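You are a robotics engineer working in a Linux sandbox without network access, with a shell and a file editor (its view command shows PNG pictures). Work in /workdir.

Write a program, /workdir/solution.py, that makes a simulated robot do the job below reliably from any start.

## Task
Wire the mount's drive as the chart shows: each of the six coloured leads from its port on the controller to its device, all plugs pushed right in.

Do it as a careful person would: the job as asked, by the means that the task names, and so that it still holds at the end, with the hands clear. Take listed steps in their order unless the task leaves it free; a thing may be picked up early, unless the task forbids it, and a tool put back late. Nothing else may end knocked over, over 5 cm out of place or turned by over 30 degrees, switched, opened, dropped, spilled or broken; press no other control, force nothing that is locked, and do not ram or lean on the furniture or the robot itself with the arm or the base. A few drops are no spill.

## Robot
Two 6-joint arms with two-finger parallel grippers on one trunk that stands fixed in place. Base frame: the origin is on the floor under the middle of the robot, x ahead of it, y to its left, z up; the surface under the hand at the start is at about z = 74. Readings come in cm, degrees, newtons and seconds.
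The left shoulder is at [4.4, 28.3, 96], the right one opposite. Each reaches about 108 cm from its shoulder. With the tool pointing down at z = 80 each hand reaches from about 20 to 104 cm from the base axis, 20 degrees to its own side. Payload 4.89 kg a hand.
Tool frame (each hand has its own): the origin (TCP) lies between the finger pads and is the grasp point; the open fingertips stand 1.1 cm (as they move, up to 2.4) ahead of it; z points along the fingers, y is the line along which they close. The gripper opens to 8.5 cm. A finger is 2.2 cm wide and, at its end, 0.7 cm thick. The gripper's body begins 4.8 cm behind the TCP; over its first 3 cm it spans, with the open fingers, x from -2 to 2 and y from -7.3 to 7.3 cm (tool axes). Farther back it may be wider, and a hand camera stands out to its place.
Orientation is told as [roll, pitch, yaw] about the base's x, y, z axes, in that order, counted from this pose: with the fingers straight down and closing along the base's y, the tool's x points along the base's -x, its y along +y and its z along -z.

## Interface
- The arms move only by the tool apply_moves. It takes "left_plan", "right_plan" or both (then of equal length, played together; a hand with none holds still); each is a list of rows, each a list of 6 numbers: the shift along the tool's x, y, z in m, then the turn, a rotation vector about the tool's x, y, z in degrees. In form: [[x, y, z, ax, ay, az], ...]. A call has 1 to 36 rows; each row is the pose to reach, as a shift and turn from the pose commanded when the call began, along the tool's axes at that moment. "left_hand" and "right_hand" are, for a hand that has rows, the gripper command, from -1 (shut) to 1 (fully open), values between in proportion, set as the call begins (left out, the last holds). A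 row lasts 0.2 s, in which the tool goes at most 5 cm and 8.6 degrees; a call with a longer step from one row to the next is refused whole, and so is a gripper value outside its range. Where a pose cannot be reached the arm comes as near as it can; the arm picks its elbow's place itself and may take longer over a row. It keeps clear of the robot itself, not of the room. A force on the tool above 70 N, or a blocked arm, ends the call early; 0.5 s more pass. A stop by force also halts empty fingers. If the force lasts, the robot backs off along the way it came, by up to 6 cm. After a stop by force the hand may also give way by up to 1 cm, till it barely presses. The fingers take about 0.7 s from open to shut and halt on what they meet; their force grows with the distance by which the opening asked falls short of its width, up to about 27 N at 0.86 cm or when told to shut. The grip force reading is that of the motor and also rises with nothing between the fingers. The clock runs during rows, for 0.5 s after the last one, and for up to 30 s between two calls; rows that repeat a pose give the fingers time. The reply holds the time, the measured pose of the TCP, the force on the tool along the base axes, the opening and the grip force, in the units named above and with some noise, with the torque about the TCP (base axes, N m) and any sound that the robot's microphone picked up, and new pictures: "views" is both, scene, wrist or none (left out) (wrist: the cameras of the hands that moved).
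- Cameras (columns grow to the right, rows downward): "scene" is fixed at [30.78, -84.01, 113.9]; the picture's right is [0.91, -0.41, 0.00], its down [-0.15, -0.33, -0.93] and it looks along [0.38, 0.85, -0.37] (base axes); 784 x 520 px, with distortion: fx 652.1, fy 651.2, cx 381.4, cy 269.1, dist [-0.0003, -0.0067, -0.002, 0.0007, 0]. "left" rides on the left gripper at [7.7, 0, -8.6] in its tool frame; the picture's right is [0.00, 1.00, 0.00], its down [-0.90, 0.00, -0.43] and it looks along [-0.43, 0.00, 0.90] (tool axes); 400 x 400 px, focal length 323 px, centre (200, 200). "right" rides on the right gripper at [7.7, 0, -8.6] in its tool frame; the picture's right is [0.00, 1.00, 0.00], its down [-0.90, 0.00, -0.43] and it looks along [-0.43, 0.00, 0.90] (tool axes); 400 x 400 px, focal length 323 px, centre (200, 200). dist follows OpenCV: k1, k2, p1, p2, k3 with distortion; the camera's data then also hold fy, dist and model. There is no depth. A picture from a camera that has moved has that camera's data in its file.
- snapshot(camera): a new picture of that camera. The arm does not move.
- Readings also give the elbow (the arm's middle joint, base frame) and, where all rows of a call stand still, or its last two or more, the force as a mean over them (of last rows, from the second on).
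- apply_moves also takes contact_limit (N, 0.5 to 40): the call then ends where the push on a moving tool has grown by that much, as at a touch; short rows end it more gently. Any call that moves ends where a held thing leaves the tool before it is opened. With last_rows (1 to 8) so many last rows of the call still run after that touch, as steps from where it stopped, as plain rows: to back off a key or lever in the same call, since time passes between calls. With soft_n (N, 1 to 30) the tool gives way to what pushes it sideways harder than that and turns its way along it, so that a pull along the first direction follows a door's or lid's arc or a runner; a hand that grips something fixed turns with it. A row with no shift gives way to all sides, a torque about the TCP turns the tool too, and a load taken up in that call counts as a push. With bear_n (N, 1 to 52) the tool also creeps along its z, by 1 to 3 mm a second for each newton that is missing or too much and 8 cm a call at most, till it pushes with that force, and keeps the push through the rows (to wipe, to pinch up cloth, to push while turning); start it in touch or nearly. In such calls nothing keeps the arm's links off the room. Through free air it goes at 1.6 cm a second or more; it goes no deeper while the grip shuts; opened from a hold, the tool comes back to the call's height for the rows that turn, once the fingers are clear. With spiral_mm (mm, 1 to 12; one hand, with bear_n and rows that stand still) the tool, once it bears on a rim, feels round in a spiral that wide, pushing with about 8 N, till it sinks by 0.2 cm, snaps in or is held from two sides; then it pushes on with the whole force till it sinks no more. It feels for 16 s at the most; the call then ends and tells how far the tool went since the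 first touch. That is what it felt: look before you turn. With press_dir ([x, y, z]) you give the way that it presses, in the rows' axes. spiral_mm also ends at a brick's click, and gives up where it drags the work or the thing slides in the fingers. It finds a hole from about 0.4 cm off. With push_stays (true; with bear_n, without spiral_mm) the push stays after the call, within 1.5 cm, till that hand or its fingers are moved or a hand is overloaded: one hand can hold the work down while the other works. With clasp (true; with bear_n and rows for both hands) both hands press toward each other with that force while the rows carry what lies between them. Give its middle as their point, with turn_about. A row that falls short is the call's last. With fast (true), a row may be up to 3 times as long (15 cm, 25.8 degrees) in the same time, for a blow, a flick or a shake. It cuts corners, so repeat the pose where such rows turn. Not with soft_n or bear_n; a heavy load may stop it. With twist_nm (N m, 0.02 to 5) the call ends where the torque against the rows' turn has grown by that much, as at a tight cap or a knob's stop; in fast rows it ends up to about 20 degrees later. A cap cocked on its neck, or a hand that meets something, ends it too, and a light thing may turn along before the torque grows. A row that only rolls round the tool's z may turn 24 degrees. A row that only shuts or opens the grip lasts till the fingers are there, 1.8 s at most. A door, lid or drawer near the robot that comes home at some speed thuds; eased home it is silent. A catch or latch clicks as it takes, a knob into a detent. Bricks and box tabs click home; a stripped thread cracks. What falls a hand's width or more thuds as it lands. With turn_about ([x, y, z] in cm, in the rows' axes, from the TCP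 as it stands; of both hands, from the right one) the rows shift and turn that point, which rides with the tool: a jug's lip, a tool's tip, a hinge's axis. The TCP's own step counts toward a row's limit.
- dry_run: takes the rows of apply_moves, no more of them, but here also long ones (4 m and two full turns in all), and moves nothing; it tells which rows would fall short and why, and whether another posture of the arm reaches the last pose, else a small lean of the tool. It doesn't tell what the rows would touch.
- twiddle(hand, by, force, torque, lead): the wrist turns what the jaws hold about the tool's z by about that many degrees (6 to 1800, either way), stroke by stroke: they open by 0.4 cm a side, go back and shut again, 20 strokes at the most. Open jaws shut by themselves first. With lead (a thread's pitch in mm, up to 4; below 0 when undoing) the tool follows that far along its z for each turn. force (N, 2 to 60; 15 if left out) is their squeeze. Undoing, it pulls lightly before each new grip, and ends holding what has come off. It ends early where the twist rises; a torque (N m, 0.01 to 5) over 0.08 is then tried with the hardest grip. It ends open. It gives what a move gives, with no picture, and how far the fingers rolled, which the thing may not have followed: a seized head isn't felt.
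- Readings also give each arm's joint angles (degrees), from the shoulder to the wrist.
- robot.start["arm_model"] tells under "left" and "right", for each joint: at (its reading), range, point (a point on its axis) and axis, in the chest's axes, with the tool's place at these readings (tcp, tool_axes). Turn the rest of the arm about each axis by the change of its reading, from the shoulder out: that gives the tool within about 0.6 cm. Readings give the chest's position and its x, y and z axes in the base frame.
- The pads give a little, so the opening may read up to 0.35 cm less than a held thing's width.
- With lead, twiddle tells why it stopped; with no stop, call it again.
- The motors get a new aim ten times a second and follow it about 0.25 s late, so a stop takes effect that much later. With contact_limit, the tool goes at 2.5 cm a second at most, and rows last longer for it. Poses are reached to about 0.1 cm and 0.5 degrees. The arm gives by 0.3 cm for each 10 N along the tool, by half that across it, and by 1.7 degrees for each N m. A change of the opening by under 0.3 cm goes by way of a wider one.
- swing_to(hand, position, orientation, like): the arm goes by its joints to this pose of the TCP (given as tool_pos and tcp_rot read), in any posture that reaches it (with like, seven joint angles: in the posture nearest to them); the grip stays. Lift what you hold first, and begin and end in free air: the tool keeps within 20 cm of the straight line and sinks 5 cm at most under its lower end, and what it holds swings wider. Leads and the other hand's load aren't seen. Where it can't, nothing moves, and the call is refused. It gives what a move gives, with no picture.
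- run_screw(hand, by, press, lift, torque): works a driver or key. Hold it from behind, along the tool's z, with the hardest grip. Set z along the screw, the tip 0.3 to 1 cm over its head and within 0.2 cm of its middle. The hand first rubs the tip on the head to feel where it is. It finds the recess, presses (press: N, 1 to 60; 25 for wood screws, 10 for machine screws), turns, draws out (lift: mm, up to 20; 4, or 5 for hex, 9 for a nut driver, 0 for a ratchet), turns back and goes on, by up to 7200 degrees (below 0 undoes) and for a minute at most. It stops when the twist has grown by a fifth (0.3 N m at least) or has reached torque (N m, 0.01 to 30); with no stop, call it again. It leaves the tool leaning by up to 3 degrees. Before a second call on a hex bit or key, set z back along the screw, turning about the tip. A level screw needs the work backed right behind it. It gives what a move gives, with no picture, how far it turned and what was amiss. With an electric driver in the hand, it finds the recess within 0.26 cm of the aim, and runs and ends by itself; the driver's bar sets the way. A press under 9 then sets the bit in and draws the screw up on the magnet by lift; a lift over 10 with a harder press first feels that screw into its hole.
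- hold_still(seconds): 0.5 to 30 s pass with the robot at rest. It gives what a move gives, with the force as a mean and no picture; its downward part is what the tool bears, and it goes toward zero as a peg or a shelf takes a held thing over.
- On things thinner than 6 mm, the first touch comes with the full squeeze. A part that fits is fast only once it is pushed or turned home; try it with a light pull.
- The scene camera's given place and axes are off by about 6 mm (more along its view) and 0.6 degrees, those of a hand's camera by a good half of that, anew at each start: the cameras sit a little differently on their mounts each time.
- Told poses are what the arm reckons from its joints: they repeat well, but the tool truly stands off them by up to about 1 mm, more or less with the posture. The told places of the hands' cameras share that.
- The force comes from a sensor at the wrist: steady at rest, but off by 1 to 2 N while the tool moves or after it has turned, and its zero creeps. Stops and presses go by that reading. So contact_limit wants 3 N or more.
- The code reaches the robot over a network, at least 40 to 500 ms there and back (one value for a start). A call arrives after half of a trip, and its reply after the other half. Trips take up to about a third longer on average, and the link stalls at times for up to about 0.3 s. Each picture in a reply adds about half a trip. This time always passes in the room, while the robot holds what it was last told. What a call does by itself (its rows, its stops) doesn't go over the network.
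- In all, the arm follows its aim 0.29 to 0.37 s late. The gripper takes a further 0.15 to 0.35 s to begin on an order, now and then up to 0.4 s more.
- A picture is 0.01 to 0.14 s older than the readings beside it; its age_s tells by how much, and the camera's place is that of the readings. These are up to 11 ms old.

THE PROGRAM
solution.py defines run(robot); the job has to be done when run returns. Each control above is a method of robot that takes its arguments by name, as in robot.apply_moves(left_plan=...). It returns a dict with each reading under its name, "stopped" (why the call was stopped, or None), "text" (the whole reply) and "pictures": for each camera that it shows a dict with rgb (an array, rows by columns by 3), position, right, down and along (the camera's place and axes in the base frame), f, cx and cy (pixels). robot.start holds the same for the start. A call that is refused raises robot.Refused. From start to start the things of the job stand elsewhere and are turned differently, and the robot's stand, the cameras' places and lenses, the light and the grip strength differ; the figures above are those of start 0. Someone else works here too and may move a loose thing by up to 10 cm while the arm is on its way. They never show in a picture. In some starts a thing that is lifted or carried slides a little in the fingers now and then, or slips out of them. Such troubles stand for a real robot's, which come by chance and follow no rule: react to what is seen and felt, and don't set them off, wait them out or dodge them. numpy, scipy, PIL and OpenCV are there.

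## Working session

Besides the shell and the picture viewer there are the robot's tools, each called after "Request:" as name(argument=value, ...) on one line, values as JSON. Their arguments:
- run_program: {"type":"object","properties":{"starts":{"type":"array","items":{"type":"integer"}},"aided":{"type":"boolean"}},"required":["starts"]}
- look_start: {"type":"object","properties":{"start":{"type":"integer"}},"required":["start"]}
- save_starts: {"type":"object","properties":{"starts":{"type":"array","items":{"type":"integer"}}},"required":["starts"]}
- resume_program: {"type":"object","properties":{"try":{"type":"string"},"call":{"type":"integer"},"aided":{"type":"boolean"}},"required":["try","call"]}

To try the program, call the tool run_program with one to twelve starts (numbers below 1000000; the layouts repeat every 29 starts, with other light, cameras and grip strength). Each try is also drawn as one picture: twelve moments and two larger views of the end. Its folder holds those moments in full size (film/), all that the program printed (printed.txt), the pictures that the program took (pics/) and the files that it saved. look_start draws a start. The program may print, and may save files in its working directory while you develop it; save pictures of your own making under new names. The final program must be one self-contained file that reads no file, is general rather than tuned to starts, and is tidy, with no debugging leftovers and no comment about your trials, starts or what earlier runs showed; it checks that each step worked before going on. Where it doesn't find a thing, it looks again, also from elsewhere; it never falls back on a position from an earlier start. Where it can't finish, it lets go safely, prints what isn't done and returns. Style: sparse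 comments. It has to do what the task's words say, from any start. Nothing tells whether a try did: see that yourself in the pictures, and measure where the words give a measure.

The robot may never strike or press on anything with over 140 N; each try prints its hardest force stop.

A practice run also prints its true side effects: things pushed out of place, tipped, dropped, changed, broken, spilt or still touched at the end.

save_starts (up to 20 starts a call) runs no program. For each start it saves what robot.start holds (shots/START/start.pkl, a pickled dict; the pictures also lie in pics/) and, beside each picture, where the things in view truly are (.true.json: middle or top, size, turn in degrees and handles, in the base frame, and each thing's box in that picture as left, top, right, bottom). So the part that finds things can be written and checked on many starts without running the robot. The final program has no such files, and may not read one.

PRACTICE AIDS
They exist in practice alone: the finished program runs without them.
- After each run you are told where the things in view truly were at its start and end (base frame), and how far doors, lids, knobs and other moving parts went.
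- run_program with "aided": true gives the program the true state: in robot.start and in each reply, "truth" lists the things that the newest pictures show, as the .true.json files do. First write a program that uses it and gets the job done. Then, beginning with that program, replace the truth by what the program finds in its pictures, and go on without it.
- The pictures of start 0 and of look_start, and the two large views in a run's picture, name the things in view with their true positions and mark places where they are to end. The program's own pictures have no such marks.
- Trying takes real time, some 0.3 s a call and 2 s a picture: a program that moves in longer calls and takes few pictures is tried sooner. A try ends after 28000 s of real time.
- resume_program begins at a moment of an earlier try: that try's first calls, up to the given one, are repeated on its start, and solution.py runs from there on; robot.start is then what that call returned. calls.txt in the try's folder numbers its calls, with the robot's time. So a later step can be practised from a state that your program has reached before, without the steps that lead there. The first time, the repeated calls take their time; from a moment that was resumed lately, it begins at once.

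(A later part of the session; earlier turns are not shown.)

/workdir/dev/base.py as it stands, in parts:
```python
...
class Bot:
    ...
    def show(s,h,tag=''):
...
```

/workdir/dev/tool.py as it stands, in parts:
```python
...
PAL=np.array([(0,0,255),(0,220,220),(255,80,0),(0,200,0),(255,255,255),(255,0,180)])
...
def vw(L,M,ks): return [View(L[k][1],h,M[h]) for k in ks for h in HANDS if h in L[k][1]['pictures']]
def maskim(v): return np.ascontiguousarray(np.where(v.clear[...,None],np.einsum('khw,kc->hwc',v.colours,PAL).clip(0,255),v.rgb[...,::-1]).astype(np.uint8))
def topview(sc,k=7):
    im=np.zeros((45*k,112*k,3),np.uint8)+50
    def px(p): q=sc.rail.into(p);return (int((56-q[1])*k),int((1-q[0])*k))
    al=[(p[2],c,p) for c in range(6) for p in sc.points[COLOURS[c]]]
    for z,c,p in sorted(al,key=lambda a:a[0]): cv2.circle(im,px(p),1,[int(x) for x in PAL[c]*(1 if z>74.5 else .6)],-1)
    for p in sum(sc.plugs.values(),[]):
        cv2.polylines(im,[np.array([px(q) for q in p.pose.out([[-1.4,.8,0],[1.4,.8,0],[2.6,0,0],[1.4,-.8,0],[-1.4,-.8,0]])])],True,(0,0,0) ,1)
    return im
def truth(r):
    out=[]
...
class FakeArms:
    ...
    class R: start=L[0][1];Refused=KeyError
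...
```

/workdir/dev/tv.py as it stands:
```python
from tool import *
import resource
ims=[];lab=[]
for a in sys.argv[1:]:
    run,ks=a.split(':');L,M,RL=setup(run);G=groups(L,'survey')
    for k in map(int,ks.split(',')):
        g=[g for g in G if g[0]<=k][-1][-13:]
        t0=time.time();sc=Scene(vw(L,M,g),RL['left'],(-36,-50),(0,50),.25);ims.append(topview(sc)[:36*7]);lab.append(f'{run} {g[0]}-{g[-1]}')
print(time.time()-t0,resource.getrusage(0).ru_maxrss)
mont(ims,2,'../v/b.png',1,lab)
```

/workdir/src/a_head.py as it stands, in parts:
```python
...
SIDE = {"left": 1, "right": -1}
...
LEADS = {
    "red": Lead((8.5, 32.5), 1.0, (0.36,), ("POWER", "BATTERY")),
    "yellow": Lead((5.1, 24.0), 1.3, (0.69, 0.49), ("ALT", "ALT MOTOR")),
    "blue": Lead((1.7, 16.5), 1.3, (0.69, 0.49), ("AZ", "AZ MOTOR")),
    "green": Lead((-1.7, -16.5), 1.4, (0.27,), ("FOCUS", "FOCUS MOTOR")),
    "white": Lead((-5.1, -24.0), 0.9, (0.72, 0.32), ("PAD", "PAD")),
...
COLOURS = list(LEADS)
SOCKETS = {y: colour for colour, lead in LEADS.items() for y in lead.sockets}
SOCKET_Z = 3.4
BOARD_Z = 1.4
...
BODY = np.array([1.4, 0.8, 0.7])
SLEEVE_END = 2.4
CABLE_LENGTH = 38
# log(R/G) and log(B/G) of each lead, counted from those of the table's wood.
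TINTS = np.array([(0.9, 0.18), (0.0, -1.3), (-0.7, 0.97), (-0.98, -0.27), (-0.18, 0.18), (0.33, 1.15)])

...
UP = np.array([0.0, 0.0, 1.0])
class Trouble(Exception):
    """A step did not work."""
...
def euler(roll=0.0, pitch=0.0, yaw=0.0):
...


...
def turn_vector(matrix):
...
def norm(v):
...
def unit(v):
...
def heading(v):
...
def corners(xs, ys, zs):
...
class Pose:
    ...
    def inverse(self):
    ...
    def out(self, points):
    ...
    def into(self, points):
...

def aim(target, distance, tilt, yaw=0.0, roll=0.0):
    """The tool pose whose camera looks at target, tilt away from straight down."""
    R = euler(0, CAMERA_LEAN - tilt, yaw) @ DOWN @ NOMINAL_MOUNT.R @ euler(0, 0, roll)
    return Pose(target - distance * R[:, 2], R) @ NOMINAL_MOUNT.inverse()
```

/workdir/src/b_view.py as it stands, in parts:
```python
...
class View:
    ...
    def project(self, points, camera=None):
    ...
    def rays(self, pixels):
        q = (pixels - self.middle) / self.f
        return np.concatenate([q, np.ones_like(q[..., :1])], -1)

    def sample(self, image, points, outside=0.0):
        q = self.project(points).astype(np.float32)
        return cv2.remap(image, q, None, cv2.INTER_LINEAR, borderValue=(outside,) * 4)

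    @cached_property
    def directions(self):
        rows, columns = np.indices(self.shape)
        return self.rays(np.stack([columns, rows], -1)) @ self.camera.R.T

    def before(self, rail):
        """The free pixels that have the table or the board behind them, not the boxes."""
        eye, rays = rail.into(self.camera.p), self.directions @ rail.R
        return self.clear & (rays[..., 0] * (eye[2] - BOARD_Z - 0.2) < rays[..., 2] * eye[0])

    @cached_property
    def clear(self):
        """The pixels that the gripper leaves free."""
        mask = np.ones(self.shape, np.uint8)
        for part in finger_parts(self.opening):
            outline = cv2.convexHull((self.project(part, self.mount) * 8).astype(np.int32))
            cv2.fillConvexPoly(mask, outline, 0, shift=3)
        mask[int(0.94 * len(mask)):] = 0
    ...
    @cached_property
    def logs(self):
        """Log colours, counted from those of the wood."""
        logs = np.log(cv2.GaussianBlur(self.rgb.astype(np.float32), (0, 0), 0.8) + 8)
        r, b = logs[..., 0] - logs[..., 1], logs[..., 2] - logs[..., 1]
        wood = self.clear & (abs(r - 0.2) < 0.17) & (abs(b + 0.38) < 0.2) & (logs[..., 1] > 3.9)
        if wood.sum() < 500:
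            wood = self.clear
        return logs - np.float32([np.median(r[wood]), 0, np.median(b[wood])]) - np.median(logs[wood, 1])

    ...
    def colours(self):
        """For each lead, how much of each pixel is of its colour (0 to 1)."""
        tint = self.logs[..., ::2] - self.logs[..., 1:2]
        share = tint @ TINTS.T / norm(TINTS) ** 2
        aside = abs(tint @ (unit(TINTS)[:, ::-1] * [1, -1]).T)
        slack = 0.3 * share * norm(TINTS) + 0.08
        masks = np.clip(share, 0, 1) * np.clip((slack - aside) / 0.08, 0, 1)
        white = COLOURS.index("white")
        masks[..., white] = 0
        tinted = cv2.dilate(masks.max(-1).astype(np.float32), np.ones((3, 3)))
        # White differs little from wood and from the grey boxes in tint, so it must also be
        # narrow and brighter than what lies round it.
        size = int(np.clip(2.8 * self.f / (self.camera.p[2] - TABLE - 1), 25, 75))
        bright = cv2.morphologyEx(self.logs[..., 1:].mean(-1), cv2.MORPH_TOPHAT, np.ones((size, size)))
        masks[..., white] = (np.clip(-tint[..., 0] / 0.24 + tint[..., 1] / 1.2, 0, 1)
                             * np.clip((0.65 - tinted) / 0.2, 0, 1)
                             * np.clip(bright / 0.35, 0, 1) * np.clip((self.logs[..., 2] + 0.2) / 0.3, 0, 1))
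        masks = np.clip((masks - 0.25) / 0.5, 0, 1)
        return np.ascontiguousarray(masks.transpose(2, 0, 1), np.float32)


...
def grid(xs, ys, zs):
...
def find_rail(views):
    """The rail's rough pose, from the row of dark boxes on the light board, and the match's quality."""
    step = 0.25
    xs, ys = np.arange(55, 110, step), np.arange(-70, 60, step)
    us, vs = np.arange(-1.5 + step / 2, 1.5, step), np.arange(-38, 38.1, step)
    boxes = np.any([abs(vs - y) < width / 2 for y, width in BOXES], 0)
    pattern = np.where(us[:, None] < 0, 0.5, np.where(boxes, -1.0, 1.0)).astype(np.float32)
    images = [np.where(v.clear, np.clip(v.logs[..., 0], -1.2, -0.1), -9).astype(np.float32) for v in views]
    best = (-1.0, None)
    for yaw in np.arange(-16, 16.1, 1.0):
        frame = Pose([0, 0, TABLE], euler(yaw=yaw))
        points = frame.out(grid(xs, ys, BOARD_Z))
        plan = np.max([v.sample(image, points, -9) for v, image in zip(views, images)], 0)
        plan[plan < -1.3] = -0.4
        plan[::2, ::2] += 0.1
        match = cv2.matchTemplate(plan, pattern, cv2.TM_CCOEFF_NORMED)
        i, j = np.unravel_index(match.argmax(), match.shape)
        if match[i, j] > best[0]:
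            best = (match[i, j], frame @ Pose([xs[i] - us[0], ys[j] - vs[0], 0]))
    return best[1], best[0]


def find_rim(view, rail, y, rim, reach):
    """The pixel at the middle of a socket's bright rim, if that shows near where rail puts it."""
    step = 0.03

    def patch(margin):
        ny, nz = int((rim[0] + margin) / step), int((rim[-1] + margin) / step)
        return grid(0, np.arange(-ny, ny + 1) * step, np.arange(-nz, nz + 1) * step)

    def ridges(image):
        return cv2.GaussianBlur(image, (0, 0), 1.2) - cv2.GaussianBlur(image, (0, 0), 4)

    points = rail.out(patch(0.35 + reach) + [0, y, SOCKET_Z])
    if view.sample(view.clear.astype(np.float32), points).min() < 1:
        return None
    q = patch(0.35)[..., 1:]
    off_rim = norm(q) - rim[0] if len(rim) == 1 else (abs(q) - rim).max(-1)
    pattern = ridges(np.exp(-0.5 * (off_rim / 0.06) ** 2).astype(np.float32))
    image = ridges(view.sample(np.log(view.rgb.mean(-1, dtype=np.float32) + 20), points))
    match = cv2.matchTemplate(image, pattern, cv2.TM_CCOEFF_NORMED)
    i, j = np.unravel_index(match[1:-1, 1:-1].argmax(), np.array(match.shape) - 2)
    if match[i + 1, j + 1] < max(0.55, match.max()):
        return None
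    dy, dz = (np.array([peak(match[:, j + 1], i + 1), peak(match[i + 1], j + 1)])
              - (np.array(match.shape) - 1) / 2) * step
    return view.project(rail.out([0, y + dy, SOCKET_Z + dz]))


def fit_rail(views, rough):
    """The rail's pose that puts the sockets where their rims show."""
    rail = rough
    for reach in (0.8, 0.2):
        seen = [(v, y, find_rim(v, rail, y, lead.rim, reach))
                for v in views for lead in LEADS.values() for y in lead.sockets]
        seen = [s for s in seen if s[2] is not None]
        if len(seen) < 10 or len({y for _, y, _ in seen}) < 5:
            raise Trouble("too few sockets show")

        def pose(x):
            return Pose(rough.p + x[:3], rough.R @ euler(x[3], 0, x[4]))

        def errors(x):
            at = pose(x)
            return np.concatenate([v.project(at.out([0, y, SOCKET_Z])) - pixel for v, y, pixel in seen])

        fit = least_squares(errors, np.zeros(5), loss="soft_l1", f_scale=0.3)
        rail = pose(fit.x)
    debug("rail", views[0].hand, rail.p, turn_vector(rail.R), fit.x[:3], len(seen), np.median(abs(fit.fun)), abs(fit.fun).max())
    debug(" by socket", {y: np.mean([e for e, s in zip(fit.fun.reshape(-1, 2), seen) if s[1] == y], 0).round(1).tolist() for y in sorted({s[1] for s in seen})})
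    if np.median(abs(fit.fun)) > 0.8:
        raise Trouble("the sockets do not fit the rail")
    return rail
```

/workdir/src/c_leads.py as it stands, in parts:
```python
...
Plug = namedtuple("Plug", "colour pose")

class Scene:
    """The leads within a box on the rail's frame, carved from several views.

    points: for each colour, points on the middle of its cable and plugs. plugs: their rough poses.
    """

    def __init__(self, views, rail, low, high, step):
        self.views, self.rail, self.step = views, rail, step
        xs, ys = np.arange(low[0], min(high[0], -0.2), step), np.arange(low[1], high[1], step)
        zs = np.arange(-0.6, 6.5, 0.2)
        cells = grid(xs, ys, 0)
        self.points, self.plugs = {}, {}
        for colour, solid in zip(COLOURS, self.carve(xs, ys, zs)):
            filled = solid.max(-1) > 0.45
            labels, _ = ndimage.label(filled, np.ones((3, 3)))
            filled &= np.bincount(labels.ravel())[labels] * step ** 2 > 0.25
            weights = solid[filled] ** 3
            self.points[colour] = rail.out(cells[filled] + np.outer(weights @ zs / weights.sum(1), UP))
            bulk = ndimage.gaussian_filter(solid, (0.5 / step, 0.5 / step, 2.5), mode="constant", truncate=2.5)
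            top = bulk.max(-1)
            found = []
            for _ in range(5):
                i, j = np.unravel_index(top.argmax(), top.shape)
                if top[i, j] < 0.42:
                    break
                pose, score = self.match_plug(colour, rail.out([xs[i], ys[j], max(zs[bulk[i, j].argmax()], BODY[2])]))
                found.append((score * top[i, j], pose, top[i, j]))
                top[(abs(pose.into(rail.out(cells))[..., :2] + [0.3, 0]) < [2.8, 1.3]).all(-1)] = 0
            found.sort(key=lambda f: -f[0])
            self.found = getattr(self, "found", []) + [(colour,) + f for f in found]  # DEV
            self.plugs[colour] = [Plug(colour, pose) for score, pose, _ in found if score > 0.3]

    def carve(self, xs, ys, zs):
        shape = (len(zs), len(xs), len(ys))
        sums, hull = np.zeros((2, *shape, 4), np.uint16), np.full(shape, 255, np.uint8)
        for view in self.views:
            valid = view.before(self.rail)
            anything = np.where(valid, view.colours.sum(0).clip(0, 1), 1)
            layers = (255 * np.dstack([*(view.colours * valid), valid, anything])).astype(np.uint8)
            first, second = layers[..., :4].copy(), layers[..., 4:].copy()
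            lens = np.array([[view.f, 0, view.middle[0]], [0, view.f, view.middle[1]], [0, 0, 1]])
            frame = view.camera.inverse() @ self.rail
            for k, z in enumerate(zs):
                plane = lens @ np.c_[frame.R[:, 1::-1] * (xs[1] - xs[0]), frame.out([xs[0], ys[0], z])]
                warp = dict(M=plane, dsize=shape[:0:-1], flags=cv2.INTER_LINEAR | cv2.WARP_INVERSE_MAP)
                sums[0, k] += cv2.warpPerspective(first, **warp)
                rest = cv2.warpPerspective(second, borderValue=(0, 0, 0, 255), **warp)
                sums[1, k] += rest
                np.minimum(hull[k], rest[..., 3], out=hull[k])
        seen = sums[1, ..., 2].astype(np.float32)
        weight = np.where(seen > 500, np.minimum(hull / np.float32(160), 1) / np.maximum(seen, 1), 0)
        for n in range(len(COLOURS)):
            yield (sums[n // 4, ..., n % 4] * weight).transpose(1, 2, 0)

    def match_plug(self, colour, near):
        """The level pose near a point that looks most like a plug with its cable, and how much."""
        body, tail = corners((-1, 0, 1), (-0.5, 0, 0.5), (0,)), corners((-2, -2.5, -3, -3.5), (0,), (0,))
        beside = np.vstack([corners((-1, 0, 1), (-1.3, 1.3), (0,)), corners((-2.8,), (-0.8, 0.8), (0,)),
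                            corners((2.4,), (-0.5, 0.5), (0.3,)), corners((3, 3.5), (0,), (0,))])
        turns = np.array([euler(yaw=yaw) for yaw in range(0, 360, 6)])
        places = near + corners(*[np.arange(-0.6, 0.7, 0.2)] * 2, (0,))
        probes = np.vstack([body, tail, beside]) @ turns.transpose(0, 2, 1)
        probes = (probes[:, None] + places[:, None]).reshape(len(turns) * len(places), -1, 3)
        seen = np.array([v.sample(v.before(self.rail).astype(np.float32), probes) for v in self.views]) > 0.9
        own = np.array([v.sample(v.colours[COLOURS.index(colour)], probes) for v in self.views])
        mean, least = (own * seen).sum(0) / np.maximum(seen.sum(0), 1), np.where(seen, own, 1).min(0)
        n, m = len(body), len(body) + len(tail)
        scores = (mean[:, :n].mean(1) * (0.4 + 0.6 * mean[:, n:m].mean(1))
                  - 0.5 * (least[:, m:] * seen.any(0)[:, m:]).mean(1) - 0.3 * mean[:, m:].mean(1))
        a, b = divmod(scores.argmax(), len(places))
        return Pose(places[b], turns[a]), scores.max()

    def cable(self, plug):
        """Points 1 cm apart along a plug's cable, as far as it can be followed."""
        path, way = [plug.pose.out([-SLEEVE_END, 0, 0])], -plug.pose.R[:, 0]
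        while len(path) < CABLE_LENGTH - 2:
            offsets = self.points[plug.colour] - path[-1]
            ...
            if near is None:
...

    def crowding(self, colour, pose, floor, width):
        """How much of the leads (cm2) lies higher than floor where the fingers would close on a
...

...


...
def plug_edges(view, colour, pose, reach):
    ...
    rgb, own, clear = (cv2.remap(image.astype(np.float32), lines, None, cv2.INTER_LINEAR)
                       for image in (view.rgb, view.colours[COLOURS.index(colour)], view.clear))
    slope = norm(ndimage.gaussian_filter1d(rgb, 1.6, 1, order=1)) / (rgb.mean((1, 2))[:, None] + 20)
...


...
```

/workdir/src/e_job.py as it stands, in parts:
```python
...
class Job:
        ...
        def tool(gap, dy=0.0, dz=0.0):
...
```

View /workdir/v/a.png

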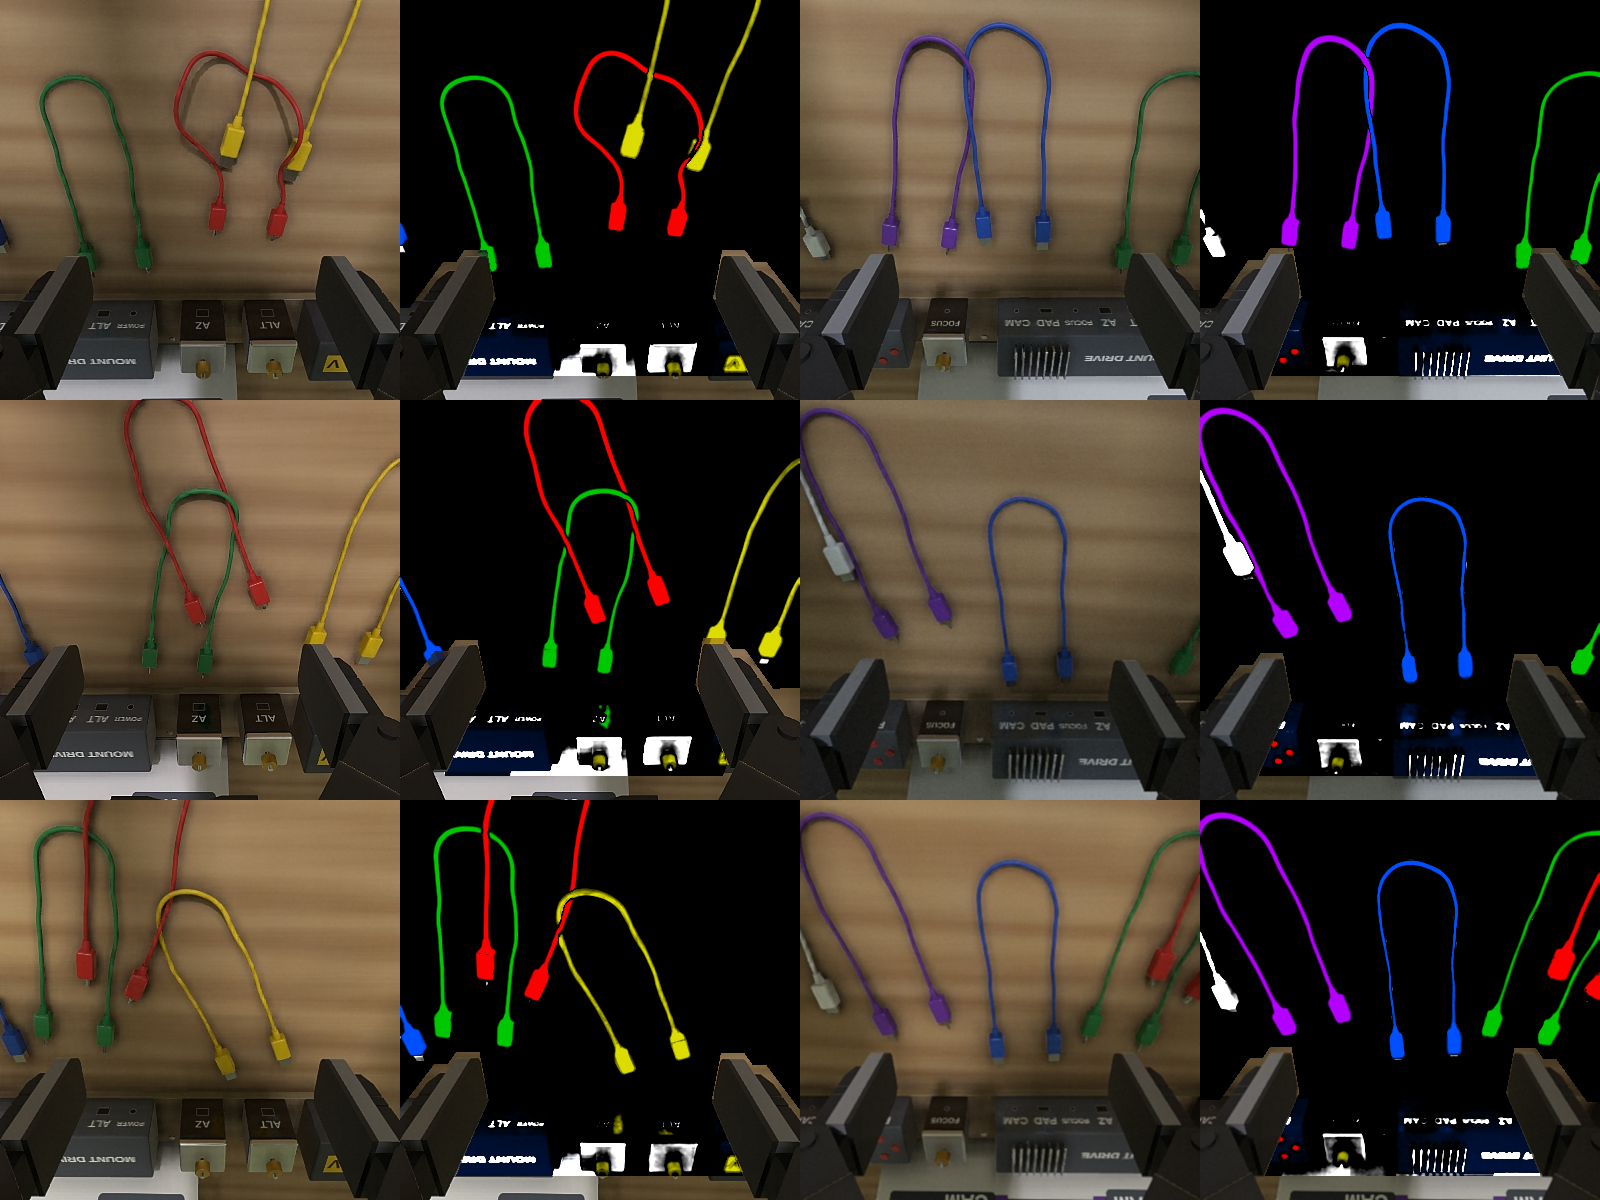

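```bash
cd /workdir && cp -r src dev/src_v1 && python3 - <<'E'
s=open('src/a_head.py').read()
s=s.replace("TINTS = np.array([(0.9, 0.18), (0.0, -1.3), (-0.7, 0.97), (-0.98, -0.27), (-0.18, 0.18), (0.33, 1.15)])",
"TINTS = np.array([(0.85, 0.17), (0.0, -0.9), (-0.58, 0.85), (-0.66, -0.18), (-0.18, 0.18), (0.33, 1.15)])")
s=s.replace('''def aim(target''','''def wrist_turn(hand, tool):
    """The angle of the arm's last joint at a pose that points down."""
    arm = tool.out([0, 0, -24.2])[:2] - [6, 42 * SIDE[hand]]
    return heading(-tool.R[:, 0]) - heading(arm) - SIDE[hand] * np.degrees(13.4 / norm(arm))


def aim(target''')
open('src/a_head.py','w').write(s)

s=open('src/b_view.py').read()
i=s.index("    @cached_property\n    def directions");j=s.index("    @cached_property\n    def clear")
s=s[:i]+'''    def before(self, rail):
        """The free pixels that have the table or the board behind them, not the boxes."""
        normal = np.cross(*self.camera.into(rail.out([[0, y, BOARD_Z + 0.2] for y in (-1, 1)])))
        v, u = np.ogrid[:self.shape[0], :self.shape[1]]
        return self.clear & ((u - self.middle[0]) * normal[0] + (v - self.middle[1]) * normal[1] < -self.f * normal[2])

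    def shows(self, colour, points):
        """How much of a lead's colour shows at each point; nan where the point is out of sight."""
        points = np.reshape(points, (1, -1, 3))
        return self.sample(np.where(self.clear, self.colours[colour] / np.float32(255), np.nan), points, np.nan)[0]

'''+s[j:]
s=s.replace("    @cached_property\n    def logs","    def logs")
s=s.replace('''of its colour (0 to 1)."""
        tint = self.logs[..., ::2] - self.logs[..., 1:2]
        share = tint @ TINTS.T / norm(TINTS) ** 2
        aside = abs(tint @ (unit(TINTS)[:, ::-1] * [1, -1]).T)
        slack = 0.3 * share * norm(TINTS) + 0.08''','''of its colour (0 to 255)."""
        logs = self.logs()
        tint = logs[..., ::2] - logs[..., 1:2]
        share = tint @ np.float32(TINTS.T / norm(TINTS) ** 2)
        aside = abs(tint @ np.float32(unit(TINTS)[:, ::-1] * [1, -1]).T)
        slack = share * np.float32(0.3 * norm(TINTS)) + 0.08''')
s=s.replace("self.logs[","logs[").replace("masks.max(-1).astype(np.float32)","masks.max(-1)").replace("(0.65 - tinted) / 0.2","(0.74 - tinted) / 0.22")
s=s.replace('''        masks = np.clip((masks - 0.25) / 0.5, 0, 1)
        return np.ascontiguousarray(masks.transpose(2, 0, 1), np.float32)''','''        return dict(zip(COLOURS, cv2.split(np.uint8(255 * np.clip((masks - 0.25) / 0.5, 0, 1)))))''')
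s=s.replace("v.logs[..., 0]","v.logs()[..., 0]")
i=s.index("def fit_rail")
s=s[:i]+'''def fit_rail(views, rough):
    """The rail's pose that puts the sockets where their rims show."""
    def pose(x):
        return Pose(rough.p + x[:3], rough.R @ euler(x[3], 0, x[4]))

    def rims(x, reach):
        found = [(v, y, find_rim(v, pose(x), y, LEADS[colour].rim, reach)) for v in views for y, colour in SOCKETS.items()]
        return [rim for rim in found if rim[2] is not None]

    def errors(x):
        at = pose(x)
        return np.concatenate([v.project(at.out([0, y, SOCKET_Z])) - pixel for v, y, pixel in seen] + [0.1 * x])

    x = np.zeros(5)
    seen = max((rims(np.array([dx, 0, 0, 0, 0]), 0.8) for dx in (0, -0.8, 0.8, -1.6, 1.6)), key=len)
    for reach in (0.5, 0.2, 0.2):
        x = least_squares(errors, x, loss="soft_l1", f_scale=0.3).x
        seen = rims(x, reach)
    debug("rail", views[0].hand, pose(x).p, turn_vector(pose(x).R), x[:3], len(seen), np.median(abs(errors(x))), abs(errors(x)).max())
    if len(seen) < 9 or len({y for _, y, _ in seen}) < 5 or np.median(abs(errors(x))) > 0.7:
        raise Trouble("the sockets were not found")
    return pose(x)


'''
s=s.replace('''    points = rail.out(patch(0.35 + reach)''','''    if abs(view.project(rail.out([0, y, SOCKET_Z])) - view.middle).max() > view.middle[0]:
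        return None
    points = rail.out(patch(0.35 + reach)''')
open('src/b_view.py','w').write(s)

s=open('src/c_leads.py').read()
i=s.index("class Scene");j=s.index("    def crowding")
s=s[:i]+'''class Scene:
    """The leads within a box on the rail's frame, carved from several views.

    For each colour: points on its cable and plugs, a plan of how surely it lies at each place,
    and the rough poses of what look like its plugs, the likeliest first.
    """

    def __init__(self, views, rail, low, high, step):
        self.views, self.rail, self.low, self.step = views, rail, np.array(low[:2]), step
        xs, ys = np.arange(low[0], min(high[0], -0.2), step), np.arange(low[1], high[1], step)
        zs = np.arange(-0.3, 6.3, 0.25)
        cells = rail.out(grid(xs, ys, 0))
        self.points, self.plans, self.plugs = {}, {}, {}
        for colour, solid in zip(COLOURS, self.carve(xs, ys, zs)):
            self.plans[colour] = solid.max(0)
            filled = self.plans[colour] > 0.45
            labels, _ = ndimage.label(filled, np.ones((3, 3)))
            filled &= np.bincount(labels.ravel())[labels] * step ** 2 > 0.25
            weights = solid[:, filled] ** 3
            self.points[colour] = cells[filled] + np.outer(zs @ weights / weights.sum(0), UP)
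            layers = np.array([cv2.GaussianBlur(layer, (0, 0), 0.5 / step)[filled] for layer in solid])
            bulk = ndimage.gaussian_filter1d(layers, 2, 0, mode="constant")
            places = cells[filled] + np.outer(np.maximum(zs[bulk.argmax(0)], BODY[2]), UP)
            bulk, found = bulk.max(0), []
            while len(found) < 4 and (bulk > 0.38).any():
                pose, score = self.match_plug(colour, places[bulk.argmax()])
                found.append((score * bulk.max(), pose))
                bulk[(abs(pose.into(places)[:, :2] + [0.3, 0]) < [2.8, 1.3]).all(1)] = 0
            found.sort(key=lambda f: -f[0])
            self.found = getattr(self, "found", []) + [(colour,) + f for f in found]  # DEV
            self.plugs[colour] = [Plug(colour, pose) for score, pose in found if score > 0.2]

    def carve(self, xs, ys, zs):
        """For each colour in turn, how well the views agree that it fills each cell."""
        shape = (len(zs), len(xs), len(ys))
        sums, hull = np.zeros((2, *shape, 4), np.uint16), np.full(shape, 255, np.uint8)
        for view in self.views:
            valid = view.before(self.rail)
            masks = [view.colours[colour] * valid for colour in COLOURS]
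            anything = cv2.dilate(np.where(valid, np.max(masks, 0), 255), np.ones((3, 3)))
            first, second = cv2.merge(masks[:4]), cv2.merge(masks[4:] + [np.uint8(255 * valid), anything])
            lens = np.array([[view.f, 0, view.middle[0]], [0, view.f, view.middle[1]], [0, 0, 1]])
            frame = view.camera.inverse() @ self.rail
            a, b = np.searchsorted(ys, frame.inverse().p[1] + [-25, 25])
            for k, z in enumerate(zs if b > a else []):
                plane = lens @ np.c_[frame.R[:, 1::-1] * self.step, frame.out([xs[0], ys[a], z])]
                warp = dict(M=plane, dsize=(b - a, len(xs)), flags=cv2.INTER_LINEAR | cv2.WARP_INVERSE_MAP)
                rest = cv2.warpPerspective(second, borderValue=(0, 0, 0, 255), **warp)
                sums[0, k, :, a:b] += cv2.warpPerspective(first, **warp)
                sums[1, k, :, a:b] += rest
                hull[k, :, a:b] = np.minimum(hull[k, :, a:b], rest[..., 3])
        seen = sums[1, ..., 2].astype(np.float32)
        weight = np.where(seen > 500, np.minimum(hull / np.float32(160), 1) / np.maximum(seen, 1), 0)
        for n in range(len(COLOURS)):
            yield sums[n // 4, ..., n % 4] * weight

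    def match_plug(self, colour, near):
        """The level pose near a point that looks most like a plug with its cable, and how much."""
        body, tail = corners((-1, 0, 1), (-0.5, 0, 0.5), (0,)), corners((-2, -2.5, -3, -3.5), (0,), (0,))
        beside = np.vstack([corners((-1, 0, 1), (-1.4, 1.4), (0,)), corners((-2.8,), (-0.8, 0.8), (0,)),
                            corners((2.6,), (-0.5, 0.5), (0,)), corners((3, 3.5), (0,), (0,))])
        steps = np.arange(-45, 46) / 10
        shares = np.array([view.shows(colour, near + grid(steps, steps, 0)) for view in self.views])
        mean = np.nansum(shares, 0) / np.maximum(np.isfinite(shares).sum(0), 1)
        least = np.nan_to_num(np.fmin.reduce(shares))
        turns = np.array([euler(yaw=yaw) for yaw in range(0, 360, 6)])
        shifts = corners(*[np.arange(-0.6, 0.7, 0.2)] * 2, (0,))
        probes = (np.vstack([body, tail, beside]) @ turns.transpose(0, 2, 1))[:, None] + shifts[:, None]
        probes = np.rint(10 * probes[..., :2] + 45).astype(int) @ [len(steps), 1]
        body, tail, beside = np.split(probes, [len(body), len(body) + len(tail)], -1)
        scores = (mean[body].mean(-1) * (0.4 + 0.6 * mean[tail].mean(-1))
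                  - 0.5 * least[beside].mean(-1) - 0.3 * mean[beside].mean(-1))
        a, b = divmod(scores.argmax(), len(shifts))
        return Pose(near + shifts[b], turns[a]), scores.max()

    def cable(self, plug):
        """Points 1 cm apart along a plug's cable: the smoothest course that keeps to its colour."""
        plan = np.minimum(self.plans[plug.colour], 0.8) ** 2 + 0.2 * np.max(list(self.plans.values()), 0) ** 2
        plan = cv2.GaussianBlur(plan, (0, 0), 0.2 / self.step)
        start = self.rail.inverse() @ plug.pose
        paths = start.out([[[-SLEEVE_END, 0, 0]]])[..., :2]
        angles, scores = np.radians([heading(-start.R[:, 0])]), np.zeros(1)
        bends = np.radians(np.arange(-48, 49, 8))
        for _ in range(CABLE_LENGTH - 2):
            parents = np.repeat(np.arange(len(paths)), len(bends))
            angles, scores = (angles[:, None] + bends).ravel(), (scores[:, None] - 0.8 * bends ** 2).ravel()
            ends = paths[parents, -1] + np.c_[np.cos(angles), np.sin(angles)]
            fresh = (norm(paths[parents, :-1] - ends[:, None]) > 0.6).all(1)
            scores += fresh * ndimage.map_coordinates(plan, ((ends - self.low) / self.step).T, order=1)
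            order = np.argsort(-scores)
            kinds = np.rint(np.c_[ends / 0.3, angles / 0.25]) @ [1e6, 1e3, 1]
            keep = order[np.sort(np.unique(kinds[order], return_index=True)[1])[:150]]
            paths = np.concatenate([paths[parents[keep]], ends[keep, None]], 1)
            angles, scores = angles[keep], scores[keep]
        path = self.rail.out(np.pad(paths[0], ((0, 0), (0, 1))))
        distance, nearest = KDTree(self.points[plug.colour][:, :2]).query(path[:, :2])
        count = 1 + np.flatnonzero(distance < 0.5).max(initial=-1)
        return np.c_[path[:count, :2], ndimage.median_filter(self.points[plug.colour][nearest[:count], 2], 5)]

'''+s[j:]
s=s.replace("view.colours[COLOURS.index(colour)], view.clear","view.colours[colour] / np.float32(255), view.clear")
open('src/c_leads.py','w').write(s)

s=open('src/z_dev.py').read()
s='''

import pickle, sys, time, traceback, resource
np.set_printoptions(precision=2, suppress=True, linewidth=250, legacy="1.25")
cv2.setNumThreads(1)
_N = [-1]
def debug(*a):
    s = " ".join(f"{x:.3f}" if isinstance(x, (float, np.floating)) else str(x) for x in a)
    if _N[0] >= 0:
        with open("log.txt", "a") as f: f.write(f"[{_N[0]}] " + s + "\\n")
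    else: print(s)
def _keep(tag, r, k):
    q = dict(r); q["pictures"] = {c: dict(p, rgb=cv2.imencode(".png", p["rgb"])[1]) for c, p in r.get("pictures", {}).items()}
    q["args"] = k; q["wall"] = time.time()
    _N[0] += 1
    with open("log.pkl", "ab") as f: pickle.dump([(tag, q)], f)
class _Rec:
    def __init__(s, r):
        s.r, s.start, s.Refused = r, r.start, r.Refused
        _keep("start", r.start, {})
    def __getattr__(s, name):
        def f(**k):
            tag = "/".join([q.name for q in traceback.extract_stack()[:-1] if q.name not in ("play", "move", "nudge")][-2:])
            r = getattr(s.r, name)(**k)
            _keep(tag, r, k)
            if r.get("stopped") or r.get("heard") not in (None, "snap") or "out of reach" in r["text"]:
                debug("   !", tag, str(r.get("stopped")).split(";")[0].replace("the force on the tool changed by as much as was asked", "FORCE"), r.get("heard"), [l[:100] for l in r["text"].split("\\n") if "out of reach" in l])
            return r
        return f
_run = run
def run(robot):
    t0, c0 = time.time(), time.process_time()
    try:
        _run(_Rec(robot))
    except Exception:
        debug(traceback.format_exc()); print(traceback.format_exc()[-200:])
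    finally:
        debug("real", time.time() - t0, "cpu", time.process_time() - c0, "MB", resource.getrusage(0).ru_maxrss // 1000)
'''
open('src/z_dev.py','w').write(s)
s=open('dev/tool.py').read()
s=s.replace("v.colours,PAL","np.array(list(v.colours.values()))/255,PAL").replace("im=np.zeros((45*k","im=np.zeros((52*k")
s=s.replace("    return im\ndef truth","""    for c in COLOURS:
        if sc.plugs[c]:
            P=sc.cable(sc.plugs[c][0])
            for i,q in enumerate(P): cv2.circle(im,px(q),3 if i==19 else 1,(0,0,0) if i!=19 else (255,255,0),-1)
    return im
def truth""")
open('dev/tool.py','w').write(s)
s=open('dev/tv.py').read()
s=s.replace("(-36,-50),(0,50)","(-50,-54),(0,54)").replace("[:36*7]","[:H*7]").replace("ims=[];","import os;H=int(os.environ.get('H',52));ims=[];").replace("lab.append(","print(' '.join(f'{c[0]}{s:.2f}' for c,s,p in sc.found),round(time.time()-t0,1)) if os.environ.get('V') else 0;lab.append(").replace("print(time.time()-t0,resource.getrusage(0).ru_maxrss)\n","")
open('dev/tv.py','w').write(s)
E
sh build.sh; cd dev; V=1 H=40 /usr/bin/time -f %MkB python3 tv.py 009_start2:30,348 009_start9:30,560 009_start17:30 009_start19:267 009_start21:30,230 || V=1 H=40 python3 tv.py 009_start2:30,348 009_start9:30,560 009_start17:30 009_start19:267 009_start21:30,230
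```

```text
r0.85 r0.85 y0.92 y0.92 b0.86 b0.85 g0.89 g0.87 w0.90 w0.89 p0.87 p0.86 1.2
r0.77 r0.72 y0.77 y0.75 b0.72 b0.71 g0.77 g0.71 w0.88 w0.87 p0.85 p0.85 1.7
r0.86 r0.86 y0.89 y0.71 b0.86 b0.86 g0.87 g0.84 w0.89 w0.78 p0.85 p0.85 1.0
r0.84 r0.28 y0.82 y0.82 b0.88 b0.74 g0.79 g0.75 w0.83 w0.47 p0.81 p0.70 1.6
r0.88 r0.86 y0.91 y0.91 b0.85 b0.79 g0.87 g0.86 w0.91 w0.90 p0.88 p0.85 1.0
r0.86 r0.15 y0.84 y0.68 y0.16 b0.72 b0.71 g0.59 g0.58 g0.28 w0.91 w0.90 p0.83 p0.49 1.0
r0.83 r0.81 y0.90 y0.89 b0.84 b0.84 g0.87 g0.87 w0.89 w0.86 p0.85 p0.85 0.9
r0.78 r0.38 y0.87 y0.60 b0.74 b0.71 g0.71 g0.56 w0.89 w0.88 p0.86 p0.83 0.9bash: /usr/bin/time: No such file or directory
```

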